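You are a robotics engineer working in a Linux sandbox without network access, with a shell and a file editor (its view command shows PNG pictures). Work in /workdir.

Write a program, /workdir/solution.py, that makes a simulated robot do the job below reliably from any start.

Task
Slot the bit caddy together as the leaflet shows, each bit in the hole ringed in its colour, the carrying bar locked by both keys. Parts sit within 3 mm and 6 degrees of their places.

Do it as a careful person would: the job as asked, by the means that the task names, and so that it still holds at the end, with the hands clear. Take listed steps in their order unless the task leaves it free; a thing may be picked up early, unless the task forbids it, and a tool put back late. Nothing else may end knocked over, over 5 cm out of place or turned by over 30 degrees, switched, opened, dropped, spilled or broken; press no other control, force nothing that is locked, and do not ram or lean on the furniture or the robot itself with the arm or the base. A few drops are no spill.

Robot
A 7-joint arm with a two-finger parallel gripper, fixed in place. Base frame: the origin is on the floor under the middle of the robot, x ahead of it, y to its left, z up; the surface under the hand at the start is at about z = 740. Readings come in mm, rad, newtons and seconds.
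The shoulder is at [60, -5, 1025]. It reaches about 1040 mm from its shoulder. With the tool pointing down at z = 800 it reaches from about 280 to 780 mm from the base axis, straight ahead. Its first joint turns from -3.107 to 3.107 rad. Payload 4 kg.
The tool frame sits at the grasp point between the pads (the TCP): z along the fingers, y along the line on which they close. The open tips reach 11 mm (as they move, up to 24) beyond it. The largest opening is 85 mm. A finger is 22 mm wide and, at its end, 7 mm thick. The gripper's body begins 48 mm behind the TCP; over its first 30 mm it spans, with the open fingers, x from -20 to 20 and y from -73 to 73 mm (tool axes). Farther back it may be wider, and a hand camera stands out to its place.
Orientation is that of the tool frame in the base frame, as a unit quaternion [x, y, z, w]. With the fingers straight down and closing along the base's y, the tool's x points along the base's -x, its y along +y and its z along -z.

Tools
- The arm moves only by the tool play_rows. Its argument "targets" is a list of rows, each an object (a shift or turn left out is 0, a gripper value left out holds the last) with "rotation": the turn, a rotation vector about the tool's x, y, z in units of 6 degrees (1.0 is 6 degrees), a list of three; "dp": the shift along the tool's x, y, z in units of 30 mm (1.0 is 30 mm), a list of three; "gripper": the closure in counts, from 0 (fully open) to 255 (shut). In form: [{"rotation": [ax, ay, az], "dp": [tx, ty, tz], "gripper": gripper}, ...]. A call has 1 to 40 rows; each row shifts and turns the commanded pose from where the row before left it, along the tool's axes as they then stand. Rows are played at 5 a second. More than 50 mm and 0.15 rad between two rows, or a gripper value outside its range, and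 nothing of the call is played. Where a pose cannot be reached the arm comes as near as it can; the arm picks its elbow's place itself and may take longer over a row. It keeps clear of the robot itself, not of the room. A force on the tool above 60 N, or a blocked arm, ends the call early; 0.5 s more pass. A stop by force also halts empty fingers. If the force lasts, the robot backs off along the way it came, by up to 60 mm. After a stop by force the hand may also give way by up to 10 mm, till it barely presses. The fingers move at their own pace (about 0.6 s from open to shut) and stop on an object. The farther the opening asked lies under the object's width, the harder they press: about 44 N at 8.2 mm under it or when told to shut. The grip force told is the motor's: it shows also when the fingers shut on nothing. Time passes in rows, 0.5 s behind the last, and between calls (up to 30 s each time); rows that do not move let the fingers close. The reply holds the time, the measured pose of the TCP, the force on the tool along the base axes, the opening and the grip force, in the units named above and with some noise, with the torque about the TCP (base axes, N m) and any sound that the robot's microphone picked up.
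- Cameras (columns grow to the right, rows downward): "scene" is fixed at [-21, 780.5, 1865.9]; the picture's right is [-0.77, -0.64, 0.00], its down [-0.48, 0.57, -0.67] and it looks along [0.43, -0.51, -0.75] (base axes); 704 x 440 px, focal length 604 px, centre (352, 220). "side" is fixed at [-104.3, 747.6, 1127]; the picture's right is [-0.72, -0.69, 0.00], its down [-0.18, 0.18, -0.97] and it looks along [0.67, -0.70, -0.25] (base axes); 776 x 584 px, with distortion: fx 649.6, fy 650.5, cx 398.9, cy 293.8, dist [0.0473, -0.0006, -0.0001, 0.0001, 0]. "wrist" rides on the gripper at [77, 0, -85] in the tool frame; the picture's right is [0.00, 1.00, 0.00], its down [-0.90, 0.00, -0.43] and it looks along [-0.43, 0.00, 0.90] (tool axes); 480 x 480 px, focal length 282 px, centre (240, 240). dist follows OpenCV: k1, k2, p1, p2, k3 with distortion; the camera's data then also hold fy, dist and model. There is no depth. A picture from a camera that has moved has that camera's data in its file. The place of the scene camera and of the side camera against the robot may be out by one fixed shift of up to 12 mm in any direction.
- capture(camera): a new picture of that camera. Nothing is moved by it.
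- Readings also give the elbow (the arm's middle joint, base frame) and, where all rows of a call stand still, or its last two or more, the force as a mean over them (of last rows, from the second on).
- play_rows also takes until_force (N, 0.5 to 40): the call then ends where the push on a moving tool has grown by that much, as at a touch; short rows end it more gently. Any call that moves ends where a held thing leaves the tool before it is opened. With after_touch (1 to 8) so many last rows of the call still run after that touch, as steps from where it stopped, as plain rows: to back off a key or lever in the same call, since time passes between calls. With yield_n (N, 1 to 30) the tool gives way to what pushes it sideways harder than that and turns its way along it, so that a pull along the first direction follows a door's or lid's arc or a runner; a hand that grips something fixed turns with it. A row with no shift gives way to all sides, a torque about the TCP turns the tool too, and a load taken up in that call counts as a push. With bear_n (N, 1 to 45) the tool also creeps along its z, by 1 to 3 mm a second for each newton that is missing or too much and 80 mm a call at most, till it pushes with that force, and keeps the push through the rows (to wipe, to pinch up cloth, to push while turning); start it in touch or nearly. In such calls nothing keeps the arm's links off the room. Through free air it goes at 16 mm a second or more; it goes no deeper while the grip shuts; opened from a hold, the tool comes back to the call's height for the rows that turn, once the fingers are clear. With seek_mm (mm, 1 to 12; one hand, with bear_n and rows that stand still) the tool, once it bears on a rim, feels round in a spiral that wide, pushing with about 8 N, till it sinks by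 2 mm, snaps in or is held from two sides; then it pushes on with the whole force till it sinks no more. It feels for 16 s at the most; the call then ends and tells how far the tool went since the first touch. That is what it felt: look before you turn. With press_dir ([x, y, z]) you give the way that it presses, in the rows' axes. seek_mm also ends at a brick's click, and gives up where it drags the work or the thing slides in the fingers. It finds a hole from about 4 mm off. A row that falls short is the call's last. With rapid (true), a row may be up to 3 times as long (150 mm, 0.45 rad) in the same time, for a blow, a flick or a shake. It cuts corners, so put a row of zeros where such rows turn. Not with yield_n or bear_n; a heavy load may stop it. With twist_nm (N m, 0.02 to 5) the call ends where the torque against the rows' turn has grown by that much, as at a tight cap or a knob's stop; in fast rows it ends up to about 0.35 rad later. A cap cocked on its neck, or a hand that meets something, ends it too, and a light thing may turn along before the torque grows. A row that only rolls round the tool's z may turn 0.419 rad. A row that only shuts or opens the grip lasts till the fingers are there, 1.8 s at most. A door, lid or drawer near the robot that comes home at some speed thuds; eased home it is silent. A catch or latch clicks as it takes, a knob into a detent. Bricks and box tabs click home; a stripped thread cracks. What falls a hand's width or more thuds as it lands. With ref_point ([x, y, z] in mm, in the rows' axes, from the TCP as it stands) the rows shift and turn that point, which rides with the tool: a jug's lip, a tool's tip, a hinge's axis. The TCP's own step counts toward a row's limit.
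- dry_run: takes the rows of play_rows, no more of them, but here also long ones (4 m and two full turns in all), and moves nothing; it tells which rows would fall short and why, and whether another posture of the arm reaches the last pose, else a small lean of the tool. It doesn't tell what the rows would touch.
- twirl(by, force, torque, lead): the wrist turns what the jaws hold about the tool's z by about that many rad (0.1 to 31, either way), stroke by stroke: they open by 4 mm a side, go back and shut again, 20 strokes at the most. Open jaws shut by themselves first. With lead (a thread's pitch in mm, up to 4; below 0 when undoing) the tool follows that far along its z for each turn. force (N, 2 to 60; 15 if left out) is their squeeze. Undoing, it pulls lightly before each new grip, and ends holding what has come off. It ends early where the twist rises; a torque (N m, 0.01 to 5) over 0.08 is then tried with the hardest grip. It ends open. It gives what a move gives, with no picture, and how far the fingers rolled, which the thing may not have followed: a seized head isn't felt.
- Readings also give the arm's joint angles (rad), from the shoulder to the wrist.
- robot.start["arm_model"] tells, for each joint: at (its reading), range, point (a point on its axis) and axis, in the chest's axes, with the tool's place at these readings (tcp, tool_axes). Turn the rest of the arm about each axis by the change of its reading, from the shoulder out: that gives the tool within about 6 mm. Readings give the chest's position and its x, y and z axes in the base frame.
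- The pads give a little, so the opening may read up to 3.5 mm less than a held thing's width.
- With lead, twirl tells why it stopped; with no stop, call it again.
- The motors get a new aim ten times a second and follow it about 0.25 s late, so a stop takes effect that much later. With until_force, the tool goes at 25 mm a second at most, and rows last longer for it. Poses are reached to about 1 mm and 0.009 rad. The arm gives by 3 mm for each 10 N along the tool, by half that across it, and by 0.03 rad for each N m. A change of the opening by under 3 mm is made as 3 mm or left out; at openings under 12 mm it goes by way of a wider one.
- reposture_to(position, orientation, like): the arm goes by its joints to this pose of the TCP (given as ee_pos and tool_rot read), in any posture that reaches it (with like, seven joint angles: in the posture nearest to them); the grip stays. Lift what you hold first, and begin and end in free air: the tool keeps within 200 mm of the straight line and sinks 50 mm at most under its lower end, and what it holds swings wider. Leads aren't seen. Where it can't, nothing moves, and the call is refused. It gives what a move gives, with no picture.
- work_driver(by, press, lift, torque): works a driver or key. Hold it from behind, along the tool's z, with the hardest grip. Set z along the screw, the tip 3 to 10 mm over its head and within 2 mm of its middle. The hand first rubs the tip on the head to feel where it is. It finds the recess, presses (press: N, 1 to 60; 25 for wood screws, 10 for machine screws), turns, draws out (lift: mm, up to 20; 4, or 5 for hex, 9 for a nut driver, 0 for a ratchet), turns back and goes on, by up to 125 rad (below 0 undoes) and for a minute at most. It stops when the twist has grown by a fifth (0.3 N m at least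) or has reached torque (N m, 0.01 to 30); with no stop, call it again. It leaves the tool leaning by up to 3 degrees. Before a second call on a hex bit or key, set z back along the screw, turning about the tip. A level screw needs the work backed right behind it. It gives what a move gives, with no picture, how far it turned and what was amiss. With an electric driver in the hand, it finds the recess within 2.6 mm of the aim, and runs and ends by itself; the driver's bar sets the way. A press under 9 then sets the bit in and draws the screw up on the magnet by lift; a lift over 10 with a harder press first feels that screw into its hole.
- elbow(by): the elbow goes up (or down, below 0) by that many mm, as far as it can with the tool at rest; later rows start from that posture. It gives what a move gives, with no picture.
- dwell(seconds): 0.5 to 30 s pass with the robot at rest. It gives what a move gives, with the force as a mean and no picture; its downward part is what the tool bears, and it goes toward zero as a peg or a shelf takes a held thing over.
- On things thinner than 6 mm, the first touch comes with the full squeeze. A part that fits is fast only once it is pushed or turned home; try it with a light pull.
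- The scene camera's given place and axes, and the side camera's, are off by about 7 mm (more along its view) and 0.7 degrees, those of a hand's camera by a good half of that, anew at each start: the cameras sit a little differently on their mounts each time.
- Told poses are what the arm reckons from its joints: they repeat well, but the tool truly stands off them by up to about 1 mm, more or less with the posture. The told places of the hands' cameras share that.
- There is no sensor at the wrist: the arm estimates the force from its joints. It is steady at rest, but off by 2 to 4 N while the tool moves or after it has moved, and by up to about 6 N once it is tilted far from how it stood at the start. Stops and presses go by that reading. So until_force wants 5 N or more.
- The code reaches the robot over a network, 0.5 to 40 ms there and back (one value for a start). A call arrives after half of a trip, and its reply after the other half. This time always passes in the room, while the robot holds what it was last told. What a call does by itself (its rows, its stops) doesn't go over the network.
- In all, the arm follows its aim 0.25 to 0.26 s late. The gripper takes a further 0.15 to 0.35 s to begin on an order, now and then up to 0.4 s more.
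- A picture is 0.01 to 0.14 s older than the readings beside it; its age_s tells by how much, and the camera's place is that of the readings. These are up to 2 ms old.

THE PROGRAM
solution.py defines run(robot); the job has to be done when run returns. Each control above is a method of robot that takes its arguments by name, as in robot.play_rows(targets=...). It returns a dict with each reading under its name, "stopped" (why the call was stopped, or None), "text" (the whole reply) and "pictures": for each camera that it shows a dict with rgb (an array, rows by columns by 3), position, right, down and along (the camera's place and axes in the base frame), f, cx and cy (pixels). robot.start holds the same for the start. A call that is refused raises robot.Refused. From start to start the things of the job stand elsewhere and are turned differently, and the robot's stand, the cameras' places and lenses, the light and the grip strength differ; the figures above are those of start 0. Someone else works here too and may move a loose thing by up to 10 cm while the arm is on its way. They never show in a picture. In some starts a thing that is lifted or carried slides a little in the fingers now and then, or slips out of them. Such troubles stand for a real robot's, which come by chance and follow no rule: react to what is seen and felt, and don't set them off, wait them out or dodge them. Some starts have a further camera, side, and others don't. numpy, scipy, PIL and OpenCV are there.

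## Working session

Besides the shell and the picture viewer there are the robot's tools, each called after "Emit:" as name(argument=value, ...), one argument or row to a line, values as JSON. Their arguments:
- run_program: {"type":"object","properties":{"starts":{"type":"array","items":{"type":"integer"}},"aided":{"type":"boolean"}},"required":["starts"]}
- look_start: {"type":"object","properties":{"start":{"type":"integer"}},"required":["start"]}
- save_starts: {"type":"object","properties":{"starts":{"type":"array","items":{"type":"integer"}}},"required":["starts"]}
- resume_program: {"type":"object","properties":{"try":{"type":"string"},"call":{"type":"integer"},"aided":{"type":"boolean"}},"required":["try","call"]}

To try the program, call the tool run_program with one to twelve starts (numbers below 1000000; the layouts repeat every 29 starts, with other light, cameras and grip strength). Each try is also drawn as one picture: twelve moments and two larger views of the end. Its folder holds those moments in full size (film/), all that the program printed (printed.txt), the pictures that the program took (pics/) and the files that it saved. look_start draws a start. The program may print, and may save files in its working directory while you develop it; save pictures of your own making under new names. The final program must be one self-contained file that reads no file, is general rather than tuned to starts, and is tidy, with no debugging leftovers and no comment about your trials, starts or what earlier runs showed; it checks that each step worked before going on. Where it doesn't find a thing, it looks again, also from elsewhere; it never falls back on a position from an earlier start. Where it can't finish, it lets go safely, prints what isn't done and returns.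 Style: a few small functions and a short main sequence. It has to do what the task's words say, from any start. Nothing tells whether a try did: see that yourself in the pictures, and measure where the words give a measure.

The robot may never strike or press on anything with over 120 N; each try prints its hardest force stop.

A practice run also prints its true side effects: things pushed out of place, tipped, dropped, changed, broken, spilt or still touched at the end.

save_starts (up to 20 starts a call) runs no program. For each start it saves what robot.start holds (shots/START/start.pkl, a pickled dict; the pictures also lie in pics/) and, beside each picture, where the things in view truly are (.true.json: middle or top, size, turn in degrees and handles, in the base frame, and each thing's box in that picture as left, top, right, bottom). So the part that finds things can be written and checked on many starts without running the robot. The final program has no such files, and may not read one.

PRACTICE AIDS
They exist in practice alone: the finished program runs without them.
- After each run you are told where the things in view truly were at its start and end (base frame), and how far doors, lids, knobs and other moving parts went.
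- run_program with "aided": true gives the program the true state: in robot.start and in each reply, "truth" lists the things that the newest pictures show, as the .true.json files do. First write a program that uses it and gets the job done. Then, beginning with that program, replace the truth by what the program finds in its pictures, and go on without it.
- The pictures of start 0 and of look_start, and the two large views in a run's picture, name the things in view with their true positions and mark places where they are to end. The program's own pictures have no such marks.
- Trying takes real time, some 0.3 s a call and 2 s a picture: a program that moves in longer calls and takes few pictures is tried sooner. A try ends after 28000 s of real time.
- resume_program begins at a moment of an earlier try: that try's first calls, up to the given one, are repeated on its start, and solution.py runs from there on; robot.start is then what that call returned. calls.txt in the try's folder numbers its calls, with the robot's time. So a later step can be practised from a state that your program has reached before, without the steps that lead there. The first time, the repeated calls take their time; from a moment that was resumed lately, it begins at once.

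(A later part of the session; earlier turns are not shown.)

```bash
cd /workdir; wc -l src/*.py; cat build.sh; cat src/00_geometry.py src/10_kit.py src/15_parts.py
```

```text
  165 src/00_geometry.py
  130 src/10_kit.py
   98 src/15_parts.py
  405 src/20_view.py
  136 src/30_arm.py
  113 src/35_plan.py
  533 src/40_job.py
 1580 total
#!/bin/bash
cd /workdir
if [ "$1" = final ]; then cat src/*.py | grep -v '^ *log(' > solution.py; else cat src/*.py dev/hooks.py ${1:+dev/$1.py} > solution.py; fi
cat src/*.py > dev/core.py
python -m py_compile solution.py && wc -l solution.py
"""Slots the bit caddy together as the leaflet shows.

Poses are 4x4 matrices in the base plate's frame (mm): origin in the middle of its top,
u (x) across it towards the leaflet, v (y) along it towards the green and white rings, z up.
"""
from collections import Counter, namedtuple
from contextlib import suppress
from copy import copy
from functools import cached_property, lru_cache
from heapq import heappop, heappush
from itertools import count, product

import cv2
import numpy as np
from numpy.linalg import inv, norm
from scipy.ndimage import map_coordinates
from scipy.spatial import ConvexHull
from scipy.spatial.transform import Rotation


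class Trouble(Exception):
    """A step did not work."""


# ---------------------------------------------------------------- geometry

UP = np.array([0., 0., 1.])


def pose(shift=(0, 0, 0), turn=(0, 0, 0)):
    """A pose from a shift and a rotation vector in degrees."""
    T = np.eye(4)
    T[:3, :3] = cv2.Rodrigues(np.radians(np.array(turn, float)))[0]
    T[:3, 3] = shift
    return T


def poses(shifts, turns):
    T = np.tile(np.eye(4), (len(turns), 1, 1))
    T[:, :3, :3], T[:, :3, 3] = Rotation.from_rotvec(turns, degrees=True).as_matrix(), shifts
    return T


def at(u=0, v=0, z=0, yaw=0):
    return pose((u, v, z), (0, 0, yaw))


def moved(T, shift):
    return pose(shift) @ T


def backed(hand, distance):
    return hand @ pose(-distance * UP)


def apply(T, points):
    """Points carried by a pose, or by each of a stack of poses."""
    return points @ np.swapaxes(T[..., :3, :3], -1, -2) + (T[:3, 3] if T.ndim == 2 else T[:, None, :3, 3])


def turn_of(T):
    return Rotation.from_matrix(T[:3, :3]).as_rotvec(degrees=True)


def unit(a):
    return a / np.maximum(norm(a, axis=-1, keepdims=True), 1e-9)


def swing(a, b):
    """The shortest turn that takes direction a to direction b."""
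    return unit(np.cross(a, b)) * np.degrees(np.arccos(np.clip(b @ a, -1, 1)))[..., None]


def upright(T):
    return T @ pose(turn=swing(UP, T[2, :3]))


def hand_at(place, heading=0, lean=0):
    """The hand with its camera towards the heading, leaning so that the camera is uppermost."""
    return at(*place, heading) @ pose(turn=(0, -lean, 0)) @ np.diag([1., -1., -1., 1.])


def box(x, y, z):
    return np.array(list(product(x, y, z)), float)


def ring(radius, z=0, centre=(0, 0), n=12):
    a = np.arange(n) * 2 * np.pi / n
    return np.c_[centre[0] + radius * np.cos(a), centre[1] + radius * np.sin(a), z + 0 * a]


def rectangle(half_x, half_y, z=0, centre=(0, 0)):
    return box((-half_x, half_x), (-half_y, half_y), (z,))[[0, 1, 3, 2]] + (*centre, 0)


def rod(radius, z0, z1):
    return np.vstack([ring(radius, z0), ring(radius, z1)])


def loop(corners):
    """The sides of a polygon, as pairs of points."""
    return list(zip(corners, np.roll(corners, -1, axis=0)))


def along(lines, step):
    """Points spread over some lines, and the line's direction at each."""
    points, ways = [np.zeros((0, 3))], [np.zeros((0, 3))]
    for a, b in lines:
        n = max(1, round(norm(b - a) / step))
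        points.append(a + np.outer((np.arange(n) + .5) / n, b - a))
        ways.append(np.tile(unit(b - a), (n, 1)))
    return np.vstack(points), np.vstack(ways)


class Shape:
    """Convex solids, which hide and collide, and the edges that show in a picture."""

    def __init__(self, solids, lines=(), step=4):
        self.corners = np.vstack(solids)
        self.middle = self.corners.mean(0)
        self.planes, struts = [], []
        for solid in solids:
            hull = ConvexHull(solid)
            self.planes.append(np.unique(hull.equations.round(4), axis=0))
            struts += {tuple(sorted(map(tuple, side))) for face in solid[hull.simplices] for side in loop(face)}
        points = np.vstack([self.corners, along(np.array(struts), 7)[0]])
        self.skin = points[np.unique((points / 5).round(), axis=0, return_index=True)[1]]
        self.lines = along(lines, step)

    def edges(self, eye):
        return self.lines

    def distance(self, points):
        return np.min([(points @ p[:, :3].T + p[:, 3]).max(-1) for p in self.planes], axis=0)

    def hides(self, points, eye, margin):
        hidden = np.zeros(len(points), bool)
        lens = 1 - 30 / norm(eye - points, axis=1)
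        for p in self.planes:
            outside = points @ p[:, :3].T + p[:, 3] - margin
            rate = (eye - points) @ p[:, :3].T + 1e-9
            enter = np.where(rate < 0, -outside / rate, 0).max(1)
            leave = np.where(rate > 0, -outside / rate, 1).min(1)
            hidden |= np.maximum(enter, 0) < np.minimum(leave, lens)
        return hidden


class Thing:
    def __init__(self, name, shape, place=None):
        self.name, self.shape, self.pose = name, shape, place

    @property
    def middle(self):
        return apply(self.pose, self.shape.middle)

    @property
    def stands(self):
        return self.pose[2, 2] > .995

    def distance(self, points):
        return self.shape.distance(apply(inv(self.pose), points))

    def hides(self, points, eye, margin):
        back = inv(self.pose)
        return self.shape.hides(apply(back, points), apply(back, eye), margin)


# ---------------------------------------------------------------- the kit and the hand

MAT, TABLE, MAT_SIZE = -24, -36, np.array([158, 460])
WINDOW = 91     # the height of the bar's underside in the gables
SHANK = 4       # the radius of a bit's shank
CONE, HEAD, CROWN, BIT_LENGTH = 66, 73, 80, 87      # heights over its foot; the crown is the head's middle
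# In the leaflet's order: head radius, ring on the plate, paint.
BITS = {
    'black': (17.5, (28, -84), (.26, .27, .30)),
    'purple': (15, (28, -28), (.54, .38, .81)),
    'blue': (13, (28, 28), (.28, .45, .85)),
    'green': (11, (28, 84), (.23, .53, .35)),
    'red': (10, (-28, -84), (.72, .31, .33)),
    'orange': (9, (-28, -28), (.97, .55, .33)),
    'yellow': (7.5, (-28, 28), (.92, .80, .33)),
    'white': (6, (-28, 84), (.88, .93, 1.02)),
}
RING_RADIUS = 16.8
# Like the paints, against the colour of the plate.
BACKDROPS = {'mat': (.415, .51, .51), 'shaded mat': (.22, .27, .27), 'bench': (.79, .68, .54),
             'block': (.88, .72, .48), 'dark wood': (.62, .46, .39), 'plate': (1, 1, 1)}


def notch(x, z, bottom):
    """A notch's outline at x, in an edge at height z that is walked with the board on the left."""
    side = 1 if bottom > z else -1
    lip = z + 1.5 * side
    return [(x - 6.25 * side, z), (x - 4.75 * side, lip), (x - 4.75 * side, bottom),
            (x + 4.75 * side, bottom), (x + 4.75 * side, lip), (x + 6.25 * side, z)]


def board(half, solids, holes=(), step=3):
    """A 9 mm board from the right half of its outline (x, z), walked from the bottom up."""
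    half = [p for p in half if p[0] > 0]
    outline = half + [(-x, z) for x, z in reversed(half)]
    lines = []
    for corners in (outline, *holes):
        front, back = (np.array([(x, y, z) for x, z in corners], float) for y in (-4.5, 4.5))
        lines += loop(front) + loop(back) + [(a, b) for a, b in zip(front, back)]
    return Shape([np.array([(s * x, y, z) for x, z in solid for s in (-1, 1) for y in (-4.5, 4.5)])
                  for solid in solids], lines, step)


TENON = [(30, 0), (30, 20)]
NECK = [(39, 60), (25, 134), (14, 148)]
GABLE = board(TENON + [(75, 20), (75, 60)] + notch(56, 60, 40) + NECK, [TENON, [(75, 20), (75, 60)], NECK],
              [[(-10.4, 110.5), (10.4, 110.5), (10.4, 129.5), (-10.4, 129.5)]])
TENONED_RAIL = board(TENON + [(106.5, 20), (106.5, 60)] + notch(56, 60, 40) + notch(0, 60, 40),
                     [TENON, [(106.5, 20), (106.5, 60)]])
SIDE_RAIL = board(notch(112, 0, 20) + [(135, 0), (135, 40)] + notch(56, 40, 20) + notch(0, 40, 20),
                  [[(135, 0), (135, 40)]])
DIVIDER = board(notch(0, 0, 20) + notch(56, 0, 20) + [(75, 0), (75, 40)], [[(75, 0), (75, 40)]])
KEY_STEM, KEY_HEAD = [(4, 0), (4, 28.5)], [(13, 28.5), (13, 40.5), (10, 43.5)]
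KEY = board(KEY_STEM + KEY_HEAD, [KEY_STEM, KEY_HEAD], step=2)
BAR = Shape([box((-145, 145), (-10, 10), (0, 18))],
            [side for z in (0, 18) for side in loop(rectangle(145, 10, z))[1::2] + 3 * loop(rectangle(145, 8, z))[::2]]
            + 3 * [side for x in (-122, 122) for side in loop(rectangle(5, 4.35, 18, (x, 0)))])
PLATE = Shape([box((-75, 75), (-135, 135), (MAT, 0))],
              [side for name, bit in BITS.items() if name != 'white'
               for side in loop(ring(RING_RADIUS, 0, bit[1], 32))]
              + loop(rectangle(75, 135)) + loop(rectangle(4.75, 30.25))
              + [side for v in (-112, 112) for side in loop(rectangle(30.25, 4.75, 0, (0, v)))], 6)
BLOCK_HOLES = box((-35, 35), (-93, -31, 31, 93), (0,))
BLOCK = Shape([box((-55, 55), (-120, 120), (0, 24))],
              loop(rectangle(55, 120, 24)) + [side for hole in BLOCK_HOLES for side in loop(ring(4.6, 24, hole, 16))], 6)
BENCH = Shape([box((-185, 330), (-800, 500), (-80, TABLE)),
               box((-160, 158), (-460, 460), (-80, MAT)),
               box((330, 400), (-800, 500), (-80, 800)),
               np.array([(u, v, z) for u, z in ((165, TABLE), (270, 255), (330, 255), (330, TABLE))
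                         for v in (-212, 212)], float),
               box((-91, 91), (-148, 148), (MAT, -12))])


def battens(half_x, half_y, height, centres, lines=()):
    return Shape([np.vstack([rectangle(half_x, half_y, z, centre) for z in (0, height)]) for centre in centres],
                 [side for centre in centres for side in loop(rectangle(half_x, half_y, height, centre))] + [*lines])


# The racks that the wooden parts come in, from the part's foot.
CLEATS = battens(40, 4.25, 13.5, [(0, -9.25), (0, 9.25)])
KEY_HOLDER = battens(16.5, 19, 16, [(0, 0)], 3 * loop(rectangle(4.6, 5.1, 16)))
RESTS = battens(8, 20, -10, [(-75, 0), (75, 0)])


class BitShape(Shape):
    """A boring bit along z, its foot at the origin: shank, cone and head."""

    def __init__(self, radius):
        self.radius, self.neck = radius, .45 * radius + 2.5
        self.pieces = [(SHANK, 0, SHANK, CONE), (SHANK + .5, CONE, self.neck, HEAD),
                       (radius, HEAD, radius, BIT_LENGTH)]
        self.head = np.vstack([ring(.7 * radius, z, n=6) for z in (HEAD + 3, BIT_LENGTH - 3)])
        self.foot = np.vstack([ring(2, z, n=4) for z in (1.5, 5)])
        super().__init__([np.vstack([ring(r0, z0), ring(r1, z1)]) for r0, z0, r1, z1 in self.pieces])

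    def edges(self, eye):
        lines = loop(ring(SHANK, 0, n=16)) + loop(ring(self.radius, HEAD, n=32))
        lines += loop(ring(self.radius, BIT_LENGTH, n=32))
        for r0, z0, r1, z1 in self.pieces:
            spread = np.arccos(min(r0 / (norm(eye[:2]) + 1e-9), 1))
            for a in np.arctan2(eye[1], eye[0]) + np.array([-spread, spread]):
                lines.append([np.array([r * np.cos(a), r * np.sin(a), z]) for r, z in ((r0, z0), (r1, z1))])
        return along(lines, 2.5)


@lru_cache(None)
def hand_shape(opening):
    """The gripper with its linkage at this opening, its cameras and the wrist, in the tool's frame."""
    def link(half_x, *joints, pad=6):
        return np.array([(x, y + dy, z + dz) for x in (-half_x, half_x) for y, z in joints
                         for dy, dz, _ in ring(pad, n=6)])
    face = opening / 2
    angle = np.arccos((face - 5.7) / 57.5)
    inner = np.array([face + 7.5, -77.5 + 57.5 * np.sin(angle)])
    outer, tip = inner + (18, -6.5), inner[1] + 44.5
    knuckle = (30.6, -83.5) + 31.7 * np.array([np.cos(angle - .99), np.sin(angle - .99)])
    finger = [np.vstack([box((-11, 11), (face, face + 7), (tip,)),
                         box((-11, 11), (face, face + 12), (tip - 8, tip - 38))]),
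              link(13.5, inner, outer), link(13.5, outer, knuckle + (6, -10)),
              link(13.5, knuckle, (30.6, -83.5)), link(19.5, inner, (13.2, -77.5))]
    palm = np.vstack([box((-18, 18), (-20, 20), (-64,)), box((-28, 28), (-43, 43), (-88, -104))])
    return Shape(finger + [f * (1, -1, 1) for f in finger]
                 + [palm, rod(40, -260, -102), rod(50, -350, -260), box((64, 102), (-14, 14), (-118, -86)),
                    box((-62, -35), (-16, 16), (-122, -84)), box((30, 70), (-47, 47), (-168, -142))])


def reach_of_tips(opening):
    return hand_shape(opening).corners[:, 2].max()


# ---------------------------------------------------------------- the parts, their grips and their seats

# The hand's pose in the part's frame, its opening before it shuts, the width held, how awkward it is,
# and the shifts (mm) and turns (degrees) of the part to expect: towards the camera, across the pads, upwards.
Grip = namedtuple('Grip', 'hand opening width cost play')
FIRM, SLIM = (.5, .4, 1.2, .1, .3, .2), (.6, .5, 1.2, 1, 1.5, .3)
SIDEWAYS, BALANCED = (1.2, .8, 1.2, 1.5, 7, 1.5), (.6, .5, 1.2, .3, 3, .3)
# A part's pose, the way it goes in, how far before that pose it meets an opening, how awkward it is,
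# how far before the opening it is aimed, and the swerve with which it passes the gables on its way there.
Seat = namedtuple('Seat', 'pose way depth cost lead swerve', defaults=(-UP, 20, 0, 20, at()))


class Part(Thing):
    """A part with its grips and seats, the turns about z that leave it alike, and how far off it may be seen."""

    def __init__(self, name, shape, grips, seats, spins=(0, 180), doubt=(1, 1, .4, .1, .1, .9)):
        super().__init__(name, shape)
        self.grips, self.seats, self.spins, self.doubt = grips, seats, spins, np.array(doubt)
        self.rack = Thing('rack', {BAR: RESTS, KEY: KEY_HOLDER}.get(shape, CLEATS))
        self.lost, self.home, self.laid = True, False, 0
        self.failures = Counter()


def grip_at(place, width, heading, lean, cost, play=FIRM):
    """A grip from above with the lowest corner of the fingertips at this place."""
    hand = backed(hand_at(place, heading, lean), reach_of_tips(round(width)))
    return Grip(moved(hand, 11 * abs(hand[2, 0]) * UP), width + 12, width, cost, play)


def board_part(name, shape, height, goal, swerve=at()):
    grips = [grip_at((x, 0, height + higher), 9, 0, lean, abs(x) / 20 + abs(lean - 5) / 12 + higher / 4)
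             for x in ((0,) if shape is GABLE else (0, -14, -21, -28, 14, 21, 28))
             for lean in range(-30, 41, 10) for higher in (0, 6)]
    return Part(name, shape, grips, [Seat(goal, swerve=swerve)])


def bit_part(name):
    radius, place = BITS[name][:2]
    grips = [Grip(backed(hand_at((0, 0, 80), 0, lean), reach_of_tips(round(2 * radius)) - beyond),
                  2 * radius + 12, 2 * radius, abs(lean) / 10 + (18 - beyond) / 5, SLIM)
             for lean in range(-30, 41, 10) for beyond in (18, 8)]
    return Part(name, BitShape(radius), grips, [Seat(at(*place, -20))], range(0, 360, 15), (1, 1, 1, 1, 1, 0))


def side_grips(bit):
    """Grips on a bit that does not stand: across its head or shank, or on the rim of its head's two faces."""
    radius, grips = bit.shape.radius, []
    for height, width, cost in ((80, 2 * radius, 0), (86, 2 * radius, 4), (52, 8, 2), (38, 8, 2.5), (20, 8, 4)):
        for lean, side, beyond in product(range(45, 136, 15), (1, -1), (10, 6, 3.5, 1, -1.5)):
            sin, cos = np.sin(np.radians(lean)), np.cos(np.radians(lean))
            if beyond * sin + 11 * abs(cos) > 3.3:
                hand = hand_at((0, 0, height - 8 * cos * (beyond < 3)), 0, side * lean)
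                grips.append(Grip(backed(hand, reach_of_tips(round(width)) - beyond), width + 8, width,
                                  cost + abs(lean - 60) / 30 + (10 - beyond) ** 2 / 20, SIDEWAYS))
    for heading, offset in product((90, -90), (0, 5, -5)):
        hand = hand_at((0, offset, bit.shape.neck + .6 + reach_of_tips(14)), heading)
        grips.append(Grip(pose(80 * UP, (0, 90, 0)) @ hand, 22, 14, 7, SIDEWAYS))
    return grips + [grip._replace(opening=grip.width + 4, cost=grip.cost + 8) for grip in grips]


def fallen_grips(part):
    """Leaning grips on a board or key that has fallen over: across two opposite edges, or on its faces."""
    height, grips = part.shape.corners[:, 2].max(), []
    spots = {GABLE: [(0, 85, 70, 90)], KEY: [(0, 37.5, 26, 90)]}.get(
        part.shape, [(x, height / 2, height, 0) for x in (-18, 18)])
    for (x, z, width, heading), about, lean, depth in product(spots, (0, 180), (-45, -30, -15, 15, 30, 45, 55), (3, 1)):
        hand = hand_at((x, z, -depth), heading + about, lean) @ pose((np.copysign(11, lean), 0, -reach_of_tips(width)))
        grips.append(Grip(pose(turn=(90, 0, 0)) @ hand, width + 10, width, 6 - 2 * depth, SIDEWAYS))
    for (x, *_), (z, roll), lean in product(spots, ((height - 23, 0), (23, 180)), (-45, -30, 0, 30, 45)):
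        grip = grip_at((x, 0, 0), 9, 0, lean, 1)
        grips.append(grip._replace(hand=pose(z * UP, (roll, 0, 0)) @ grip.hand))
    return part.grips + [grip for grip in grips
                         if part.shape.distance(apply(grip.hand, hand_shape(grip.opening).skin)).min() > 3]


def bar_grips(x):
    """Grips across the bar with the fingers leaning towards its +x end, which the camera then sees between them."""
    return [grip_at((x, 0, z), 20, 180, lean, abs(lean + 27) / 4 + z + 6, BALANCED)
            for lean in (-15, -25, -30) for z in (-6, 2)]


def key_seat(side):
    return Seat(at(0, 122 * side, WINDOW - 11), -UP, 28.5, 0, 10, at(0, 4 * side))


def kit_parts():
    """The loose parts in the leaflet's order."""
    parts = [board_part('gable', GABLE, 100, at(0, v, -20)) for v in (-112, 112)]
    parts += [board_part('tenoned rail', TENONED_RAIL, 28, at(0, 0, -20, 90), at(yaw=25))]
    parts += [board_part('side rail', SIDE_RAIL, 17, at(u, 0, 0, 90)) for u in (-56, 56)]
    parts += [board_part('divider', DIVIDER, 17, at(0, v, 0)) for v in (-56, 0, 56)]
    parts += [bit_part(name) for name in BITS]
    seats = [Seat(at(0, -112 * side, WINDOW, 90), np.array([0., side, 0]), 149.5, 2 - 2 * side) for side in (1, -1)]
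    parts += [Part('bar', BAR, bar_grips(-20), seats, doubt=(3, 1, .5, .1, 2, .5))]
    grips = [grip_at((0, 8, 23), 26, 90, lean, abs(lean) / 5, SLIM) for lean in (0, -15, -30)]
    return parts + [Part('key', KEY, grips, []) for _ in range(2)]
```

```bash
cd /workdir; cat src/20_view.py
```

```text
# ---------------------------------------------------------------- pictures

VEIL = 10.      # added to all colours, to calm the grain in the dark
EDGE = .03      # the change of tone in one pixel that makes half an edge
MIX = np.array([[1.5, 0, .3], [-1.5, -1, .3], [0, 1, .3]])


def tones_of(rgb):
    """Red against green, blue against green, and brightness, as logarithms."""
    return np.log(rgb) @ MIX


class View:
    """A picture of the wrist camera, with the pose and opening of the hand and the tones of the white plate."""

    def __init__(self, picture, hand, opening, white):
        self.rgb, self.white, self.maps = picture['rgb'], white, {}
        self.focal, self.middle = picture['f'], np.array([picture['cx'], picture['cy']]) - .5
        left, _, right = np.linalg.svd(np.array([picture[k] for k in ('right', 'down', 'along')]).T)
        self.told = pose(picture['position'])
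        self.told[:3, :3] = left @ right
        self.camera = self.told
        self.hand = Thing('hand', hand_shape(round(opening)), hand)

    @property
    def eye(self):
        return self.camera[:3, 3]

    def pixels(self, points):
        q = (points - self.eye) @ self.camera[:3, :3]
        return q[..., :2] / np.maximum(q[..., 2:], 1) * self.focal + self.middle

    def rays(self, pixels):
        return np.c_[(pixels - self.middle) / self.focal, np.ones(len(pixels))] @ self.camera[:3, :3].T

    def colours(self, pixels):
        return np.stack([map_coordinates(self.rgb[..., c], [pixels[..., 1], pixels[..., 0]], float, 1, 'nearest')
                         for c in range(3)], -1) + VEIL

    def tones(self):
        return cv2.GaussianBlur(tones_of(self.rgb + VEIL).astype('f4'), (0, 0), .8)

    def paint(self, *names):
        """For each pixel, from 0 to 255, how surely it shows one of these paints or backdrops."""
        if names not in self.maps:
            tones, odds = self.tones() - self.white.astype('f4'), {}
            for name, paint in ({name: bit[2] for name, bit in BITS.items()} | BACKDROPS).items():
                tone = tones_of(np.array(paint)).astype('f4')
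                width = np.array([.1 + .22 * norm(tone[:2])] * 2 + [.4], 'f4')
                odds[name] = np.exp(-.5 * (tones - tone) ** 2 @ width ** -2)
            share = sum(odds[name] for name in names) / (sum(odds.values()) + .02)
            self.maps[names] = (255 * share * self.clear).astype('u1')
        return self.maps[names]

    def shows(self, points, others=(), owner=None):
        seen = (abs(self.pixels(points) - self.middle) < self.middle - 8).all(-1)
        for other in (self.hand, *others):
            if other is not owner:
                seen &= ~other.hides(points, self.eye, 1 if other is self.hand else -.3)
        return seen

    def visible(self, thing, others=()):
        """The visible edge points of a thing and the edges' directions, in its own frame."""
        eye = apply(inv(thing.pose), self.eye)
        points, ways = thing.shape.edges(eye)
        seen = ~thing.shape.hides(points, eye, -.3) & self.shows(apply(thing.pose, points), others, thing)
        return points[seen], ways[seen]

    def outline(self, thing, others=()):
        """The visible edge points of a thing, in its own frame, and their normals in the picture."""
        points, ways = self.visible(thing, others)
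        step = self.pixels(apply(thing.pose, points + .1 * ways)) - self.pixels(apply(thing.pose, points))
        return points, unit(step[:, ::-1] * (1, -1))

    @cached_property
    def clear(self):
        """Where the hand is not in the picture."""
        cells = np.moveaxis(np.mgrid[2:480:4, 2:480:4][::-1], 0, -1).reshape(-1, 2)
        return np.kron(self.shows(self.eye + 300 * self.rays(cells)).reshape(120, 120), np.ones((4, 4), 'u1'))

    def without(self, things):
        """This view with the edges of some things blotted out."""
        view = copy(self)
        view.clear, view.maps = self.clear.copy(), {}
        for thing in things:
            for pixel in self.pixels(apply(thing.pose, self.visible(thing, things)[0])):
                cv2.circle(view.clear, pixel.round().astype(int).tolist(), 3, 0, -1)
        return view

    def sample(self, image, pixels, *layer):
        x, y = np.moveaxis(pixels.round().astype(int).clip(0, 479), -1, 0)
        return image[(*layer, y, x)]

    @cached_property
    def ridges(self):
        """For eight directions, thin lines from 0 to 255 where the colour changes that way."""
        tones = self.tones()
        dx, dy = (cv2.Sobel(tones, -1, *d, scale=1 / 8) for d in ((1, 0), (0, 1)))
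        layers = []
        for a in np.arange(8) * np.pi / 8:
            across = norm(dx * np.cos(a) + dy * np.sin(a), axis=-1)
            strength = (across - 1.2 * norm(dy * np.cos(a) - dx * np.sin(a), axis=-1)).clip(0)
            step = np.rint([np.sin(a), np.cos(a)]).astype(int)
            peak = (across >= np.roll(across, step, (0, 1))) & (across >= np.roll(across, -step, (0, 1)))
            layers.append((255 * peak * strength ** 2 / (strength ** 2 + EDGE ** 2)).astype('u1'))
        return layers

    def edginess(self, points, ways, blur):
        """How much edge the picture has, within blur pixels, at these points and in these directions."""
        if blur not in self.maps:
            self.maps[blur] = np.array([cv2.GaussianBlur(cv2.dilate(layer, np.ones((int(2 * blur) | 1,) * 2)),
                                                         (0, 0), .7 * blur) for layer in self.ridges]) * self.clear
        pixels = self.pixels(points)
        step = self.pixels(points + ways) - pixels
        layers = np.rint(np.arctan2(-step[..., 0], step[..., 1]) * 8 / np.pi).astype(int) % 8
        return self.sample(self.maps[blur], pixels, layers) / 255

    def match(self, pixels, normals, reach):
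        """The best edge within reach along each normal, and whether there is one."""
        offsets = np.arange(-reach - .75, reach + .76, .25)
        profile = self.colours(pixels[:, None] + offsets[:, None] * normals[:, None])
        profile = profile / profile.mean(1, keepdims=True) @ MIX
        slope, offsets = norm(profile[:, 4:] - profile[:, :-4], axis=-1), offsets[2:-2]
        peak = np.pad((slope[:, 1:-1] >= slope[:, 2:]) & (slope[:, 1:-1] >= slope[:, :-2]), ((0, 0), (1, 1)))
        merit = peak * slope ** 2 / (slope ** 2 + 4 * EDGE ** 2) * np.exp(-.5 * (offsets / reach) ** 2)
        best = merit.argmax(1)
        top = slope[np.arange(len(best)), best]
        weight = (slope - .7 * top[:, None]).clip(0, .3 * top[:, None]) * (abs(offsets - offsets[best, None]) < 1.1)
        offset = weight @ offsets / (weight.sum(1) + 1e-9)
        return pixels + offset[:, None] * normals, (merit.max(1, initial=0) > 0) & (top > .8 * EDGE)


def adjust(views, thing, others, put, spread, reaches, guess=0):
    """Fits a thing's edges to the pictures; put(x) sets the poses from the unknowns x, which
    have this spread around zero. Returns the share of the edge points that lie on an edge."""
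    spread = np.array(spread, float)
    x = np.zeros(len(spread)) + guess
    for reach in reaches:
        put(x * spread)
        marks = []
        for view in views:
            points, normals = view.outline(thing, others)
            marks.append((view, points, normals, *view.match(view.pixels(apply(thing.pose, points)), normals, reach)))
        strong = np.concatenate([mark[-1] for mark in marks])

        def misses(x):
            put(x * spread)
            return np.concatenate([((view.pixels(apply(thing.pose, points)) - found) * normals).sum(1)
                                   for view, points, normals, found, _ in marks])

        miss = misses(x)
        slopes = np.array([(misses(x + 1e-3 * e) - miss) / 1e-3 for e in np.eye(len(x))]).T
        step = np.zeros(len(x))
        for scale in np.geomspace(reach, .2 * reach, 6):
            weight = strong / (1 + ((miss + slopes @ step) / scale) ** 2) / (.5 * reach) ** 2
            step = np.linalg.solve((slopes.T * weight) @ slopes + np.eye(len(x)), -(slopes.T * weight) @ miss - x)
        x = x + step
    return np.sum(strong & (abs(misses(x)) < .8)) / max(len(strong), 20)


def tint(views, thing, others, places):
    """For each of some poses near a bit's own, how well its head has its paint and its foot is no dark hole."""
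    if thing.name not in BITS:
        return np.ones(len(places))
    paint, dark = [np.full((len(places), 1), .4)], [np.zeros((len(places), 1))]
    for view in views:
        head, foot = (view.pixels(apply(places, points[view.shows(apply(thing.pose, points), others, thing)]))
                      for points in (thing.shape.head, thing.shape.foot))
        paint.append(view.sample(view.paint(thing.name), head) / 255)
        dark.append((view.white[2] - 1 - tones_of(view.sample(view.rgb, foot) + VEIL)[..., 2]).clip(0, .3))
    return (.4 + 1.5 * np.hstack(paint).mean(1).clip(0, .4)) * (1 - np.hstack(dark).mean(1))


def likeness(views, thing, others, places, blur):
    """For each of some poses near a thing's own, the share of its edges that the pictures show."""
    total, count = np.zeros(len(places)), 0
    for view in views:
        points, ways = view.visible(thing, others)
        thin = slice(None, None, 1 + len(points) // 150)
        a, b = apply(places, points[thin]), apply(places, (points + ways)[thin])
        total += view.edginess(a, b - a, blur).sum(1)
        count += a.shape[1]
    return total / max(count, 20)


def fit(views, thing, others, spread, frame=None, painted=False):
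    """Refines a thing's pose; spread holds the shifts (mm) and turns (degrees) to expect in the frame, which is
    its own middle if left out. Returns the share of its edges that the pictures show, weighed by paint if asked."""
    frame = thing.pose @ pose(thing.shape.middle) if frame is None else frame
    back, spread, random = inv(frame) @ thing.pose, np.array(spread, float), np.random.default_rng(0)
    crowd = random.normal(size=(500, 6))
    for blur in (2.5, 2.5, 1.2, 1.2, 1.2):
        places = frame @ poses(*np.hsplit(crowd * spread, 2)) @ back
        merit = likeness(views, thing, others, places, blur) * (tint(views, thing, others, places) if painted else 1)
        merit -= .003 * (crowd ** 2 @ (spread > 0))
        elite = crowd[np.argsort(-merit)[:15]]
        crowd = np.vstack([elite, elite[random.integers(15, size=400)]
                           + .6 * (elite.std(0) + .03) * random.normal(size=(400, 6))])

    def put(x):
        thing.pose = frame @ pose(x[:3], x[3:]) @ back
    support = adjust(views, thing, others, put, spread, (2, 1.5, 1.5), elite[0])
    return support * (tint(views, thing, others, thing.pose[None])[0] if painted else 1)


def pooled(views, images, points):
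    """The mean of one image for each view at some points, if two or more views show them."""
    total = number = 0
    for view, image in zip(views, images):
        pixels = view.pixels(points)
        total, number = total + view.sample(image * view.clear, pixels), number + view.sample(view.clear, pixels)
    return total / (number + 1.) * (number > 1)


def peaks(points, score, spacing, n):
    """The indices of the n best points that lie apart."""
    score, best = score.copy(), []
    while len(best) < n and score.max(initial=0) > 0:
        best.append(score.argmax())
        score[norm(points - points[best[-1]], axis=1) < spacing] = 0
    return best


def best_fit(thing, guesses, refine, enough=np.inf):
    """Refines a thing's pose from each guess (weight, pose) and keeps the best; returns its weighted support."""
    found = [(0, thing.pose)]
    for weight, thing.pose in guesses:
        found.append((weight * refine(), thing.pose))
        if found[-1][0] > enough:
            break
    support, thing.pose = max(found, key=lambda f: f[0])
    return support


def upright_guesses(views, thing, others):
    """Likely poses (weight, pose) of a wooden thing that stands on the mat, by the edges and colour of its top."""
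    foot, brim = MAT + 10 * (thing.shape is BAR), min(thing.shape.corners[:, 2].max(), 60)
    grid = np.moveaxis(np.mgrid[-170:171:2, -480:481:2], 0, -1)
    plane = np.dstack([grid, np.full(grid.shape[:2], foot + brim)])
    woods = ['dark wood'] if thing.shape in (BAR, KEY) else ['plate', 'bench', 'block', 'dark wood', 'white']
    colour = cv2.dilate(pooled(views, [view.paint(*woods) for view in views], plane) / 255, np.ones((5, 5)))
    for other in others:
        if other.name not in ('bench', 'rack'):
            colour *= other.distance(plane * (1, 1, 0) + np.clip(other.middle[2], foot + 8, foot + brim) * UP) > 4
    weight = colour.clip(0, .4) / (sum(view.sample(view.clear, view.pixels(plane)) for view in views) + 1.5)
    maps = [(weight * sum(view.edginess(plane, at(yaw=k * 22.5)[:3, 0], 1.2) for view in views)).astype('f4')
            for k in range(8)]
    points, ways = (a[thing.shape.lines[0][:, 2] == brim] for a in thing.shape.lines)
    scores = []
    for yaw in range(0, 180, 2):
        cells = np.rint(apply(at(yaw=yaw), points)[:, :2] / 2).astype(int)
        layers = np.rint((np.degrees(np.arctan2(ways[:, 1], ways[:, 0])) + yaw) / 22.5).astype(int) % 8
        scores.append(sum(np.roll(maps[k], -cell, (0, 1)) for k, cell in zip(layers, cells)).ravel())
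    places, score, yaws = grid.reshape(-1, 2), np.max(scores, 0), 2 * np.argmax(scores, 0)
    return [((score[i] / score.max()) ** .3, at(*places[i], foot, yaws[i])) for i in peaks(places, score, 7, 55)]


def loose_edges(views, others):
    """Straight edges in space that the pictures agree on and that no known thing has, as poses with z along them."""
    heights, found = box(*[range(TABLE, 150, 3)] * 2, (0,))[:, :2, None], []
    for view in views:
        neighbours = [other for other in views if 0 < norm(other.eye - view.eye) < 280]
        segments = cv2.createLineSegmentDetector().detect(cv2.cvtColor(view.rgb, cv2.COLOR_RGB2GRAY))[0]
        for pixels in segments.reshape(-1, 2, 2):
            length, rays = norm(pixels[1] - pixels[0]), view.rays(pixels)
            if length > 12 and view.sample(view.clear, np.linspace(*pixels, 9)).mean() > .6:
                ends = view.eye + rays * (heights - view.eye[2]) / rays[:, 2:]
                points, ways = np.linspace(ends[:, 0], ends[:, 1], 8)[1:-1], unit(ends[:, 1] - ends[:, 0])
                score = sum(other.edginess(points, ways, 1.2).mean(0) for other in neighbours)
                i = score.argmax()
                middle, gap = ends[i].mean(0), min(other.distance(points[:, i]).mean() for other in others)
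                if gap > 3 and abs(middle[0]) < 220 and middle[2] > MAT + 4:
                    found.append((score[i] * length ** .3, pose(middle, swing(UP, ways[i]))))
    middles, scores = np.array([T[:3, 3] for _, T in found]).reshape(-1, 3), np.array([score for score, _ in found])
    return [found[i][1] for i in peaks(middles, scores, 12, 10)]


def fallen_guesses(views, thing, others):
    """Likely poses (weight, pose) of a wooden thing that lies anyhow, with one of its edges on a loose edge."""
    views, (points, ways), guesses = [view.without(others) for view in views], thing.shape.lines, []
    marks, thin = inv(poses(points, swing(UP, ways))), slice(None, None, 1 + len(points) // 70)
    for edge in loose_edges(views, others):
        near = sorted(views, key=lambda view: norm(view.pixels(edge[:3, 3]) - view.middle))[:4]
        tried = []
        for roll, flip in product(range(0, 360, 10), (0, 180)):
            places = edge @ at(yaw=roll) @ pose(turn=(flip, 0, 0)) @ marks
            a, b = apply(places, points[thin]), apply(places, (points + ways)[thin])
            score = sum(view.edginess(a, b - a, 2.5).mean(1) for view in near) * (a[..., 2].min(1) > TABLE - 4)
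            tried.append((score.max(), places[score.argmax()]))
        guesses += [(1, place) for _, place in sorted(tried, key=lambda t: -t[0])[:8]]
    return guesses


def room(thing, others):
    """1 for a thing that is clear of the others, 0 for one that lies deep in them."""
    skin = apply(thing.pose, thing.shape.skin)
    return np.clip(1.3 + min(other.distance(skin).min() for other in others if other.name != 'rack') / 10, 0, 1)


def spot_wood(views, thing, others, fallen):
    """Looks for a wooden thing that stands on the mat, is where it was or, if it may have fallen, lies anyhow."""
    def best(guesses, blur, n):
        def promise(guess):
            weight, thing.pose = guess
            return weight * likeness(views, thing, others, thing.pose[None], blur)[0] * room(thing, others) ** fallen
        return sorted(guesses, key=promise)[-n:]

    def refine():
        if fallen:
            fit(views, thing, others, (2, 2, 2, 4, 3, 3))
        return fit(views, thing, others, (1, 1, 1, 1, 1, 1) if fallen else (1.5, 1.5, .4, 0, 0, .7)) * room(thing, others) ** fallen

    guesses = [] if thing.pose is None else [(1, thing.pose)]
    guesses += best(upright_guesses(views, thing, others), 1.2, 4)
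    if fallen:
        guesses += best(fallen_guesses(views, thing, others), 2.5, 8)
    return best_fit(thing, guesses, refine)


def streak(views, head, ways):
    """For each direction from a bit's foot to its head, how well a shank there shows, by its tone or its edges."""
    spine = head - np.arange(18, 77, 4)[:, None] * ways[:, None]
    total = number = 0
    for view in views:
        side = unit(np.cross(ways[:, None], view.eye - spine))
        left, *inner, right = (tones_of(view.colours(view.pixels(spine + s * side))) for s in (-7, -2, 0, 2, 7))
        contrast = np.minimum(*(norm(np.mean(inner, 0) - beside, axis=-1) for beside in (left, right)))
        edges = np.sqrt(np.prod([view.edginess(spine + s * side, ways[:, None], 1.2) for s in (-SHANK, SHANK)], axis=0))
        seen = view.sample(view.clear, view.pixels(spine))
        total += (seen * np.maximum(contrast ** 2 / (contrast ** 2 + .15 ** 2), edges)).sum(1)
        number += seen.sum(1)
    return total / (number + 5.)


def shank_ways(views, head, others):
    """Directions from a bit's foot to its head that show a shank, at rest or on end, best first."""
    n = np.arange(8000) + .5
    up, around = 1 - 2 * n / len(n), n * np.pi * (3 - 5 ** .5)
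    ways = np.c_[np.sqrt(1 - up ** 2) * np.cos(around), np.sqrt(1 - up ** 2) * np.sin(around), up]
    spine = head - np.arange(16, 77, 4)[:, None] * ways[:, None]
    gap = np.min([other.distance(spine) for other in others], axis=0).min(1) - SHANK
    ways = ways[(gap > -4.5) & ((gap < 5) | (up < -.995))]
    return list(ways[peaks(ways, streak(views, head, ways), .25, 3)])


def spot_bit(views, bit, others, points, holes=()):
    """Looks for a bit that has its head at one of the points, stands in one of the holes or is where it was."""
    blobs = []
    for view in views:
        size = bit.shape.radius * view.focal / norm(view.eye - points[::37], axis=1).min()
        share = view.paint(bit.name).astype('f4') / 255
        blobs.append(cv2.GaussianBlur(share, (0, 0), .4 * size) - cv2.GaussianBlur(share, (0, 0), 2 * size))

    def refine():
        """Weighs a fit by its edges, its paint, its shank, its share in plain sight and the room it has."""
        support = fit(views, bit, others, (2, 2, 2, 2.5, 2.5, 0), painted=True)
        head, axis = apply(bit.pose, CROWN * UP), bit.pose[:3, 2]
        edges = support * likeness(views, bit, others, bit.pose[None], 1.2)[0]
        paint = tint(views, bit, others, bit.pose[None])[0] ** .5
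        if any(norm(bit.pose[:3, 3] - hole) < 5 for hole in holes) and axis[2] > .97:
            return 1.3 * paint * edges ** .5
        shown, whole = (sum(len(view.visible(bit, hiding)[0]) for view in views) for hiding in (others, ()))
        gap = min(other.distance(head - np.outer(range(0, 75, 4), axis)).min() for other in others)
        return (paint * (edges * streak(views, head, axis[None])[0]) ** (1 / 3)
                * (.4 + .6 * shown / (whole + 1)) * np.clip(1 + gap / 8, 0, 1))

    guesses = [pose(hole) for hole in holes if pooled(views, blobs, hole + CROWN * UP) > .02]
    guesses += [] if bit.pose is None else [bit.pose]
    paint = np.concatenate([pooled(views, blobs, some) for some in np.array_split(points, 30)])
    points, paint = points[paint > .04], paint[paint > .04]
    paint *= np.min([other.distance(points) for other in others], axis=0) > .6 * bit.shape.radius
    for i in peaks(points, paint, 40, 3):
        guesses += [pose(points[i], swing(UP, way)) @ pose(-CROWN * UP)
                    for way in [UP] * bool(points[i, 2] > 30) + shank_ways(views, points[i], others)]
    return best_fit(bit, [(1, guess) for guess in guesses], refine, .85)


def spot_plate(picture, height):
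    """The likeness of the best match to the plate's rings in any camera's picture, and its base pose."""
    cell = 4.
    x, y = np.meshgrid(np.arange(-200, 1000, cell), np.arange(-900, 900, cell))
    axes = np.array([picture[k] for k in ('right', 'down', 'along')]).T
    q = (np.dstack([x, y, 0 * x + height]) - picture['position']) @ axes
    pixels = (q[..., :2] / np.maximum(q[..., 2:], 1) * picture['f'] + (picture['cx'], picture['cy'])).astype('f4')
    top = cv2.remap(picture['rgb'], pixels[..., 0], pixels[..., 1], cv2.INTER_LINEAR).astype('f4')
    top = np.log(cv2.GaussianBlur(top, (0, 0), .8) + 8)
    a, b = np.meshgrid(*[np.arange(-30, 31) * cell] * 2)
    best = (-1, None)
    for yaw in range(0, 360, 5):
        patch = apply(at(yaw=-yaw), np.dstack([a, b, 0 * a]))[..., :2]
        inside = (abs(patch) < (62, 104)).all(-1).astype('f4')
        pattern = np.zeros(a.shape + (3,), 'f4')
        for _, centre, paint in BITS.values():
            pattern[norm(patch - centre, axis=-1) < RING_RADIUS] = np.log(paint)
        pattern = (pattern - pattern[inside > 0].mean(0)) * inside[..., None]
        overlap = sum(cv2.filter2D(top[..., c], -1, pattern[..., c]) for c in range(3)) / norm(pattern)
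        scatter = (cv2.filter2D((top ** 2).sum(-1), -1, inside)
                   - (cv2.filter2D(top, -1, inside) ** 2).sum(-1) / inside.sum())
        score = overlap / np.sqrt(scatter.clip(0) + 20)
        i = np.unravel_index(score.argmax(), score.shape)
        if score[i] > best[0]:
            best = (score[i], at(x[i], y[i], height, yaw))
    return best
```

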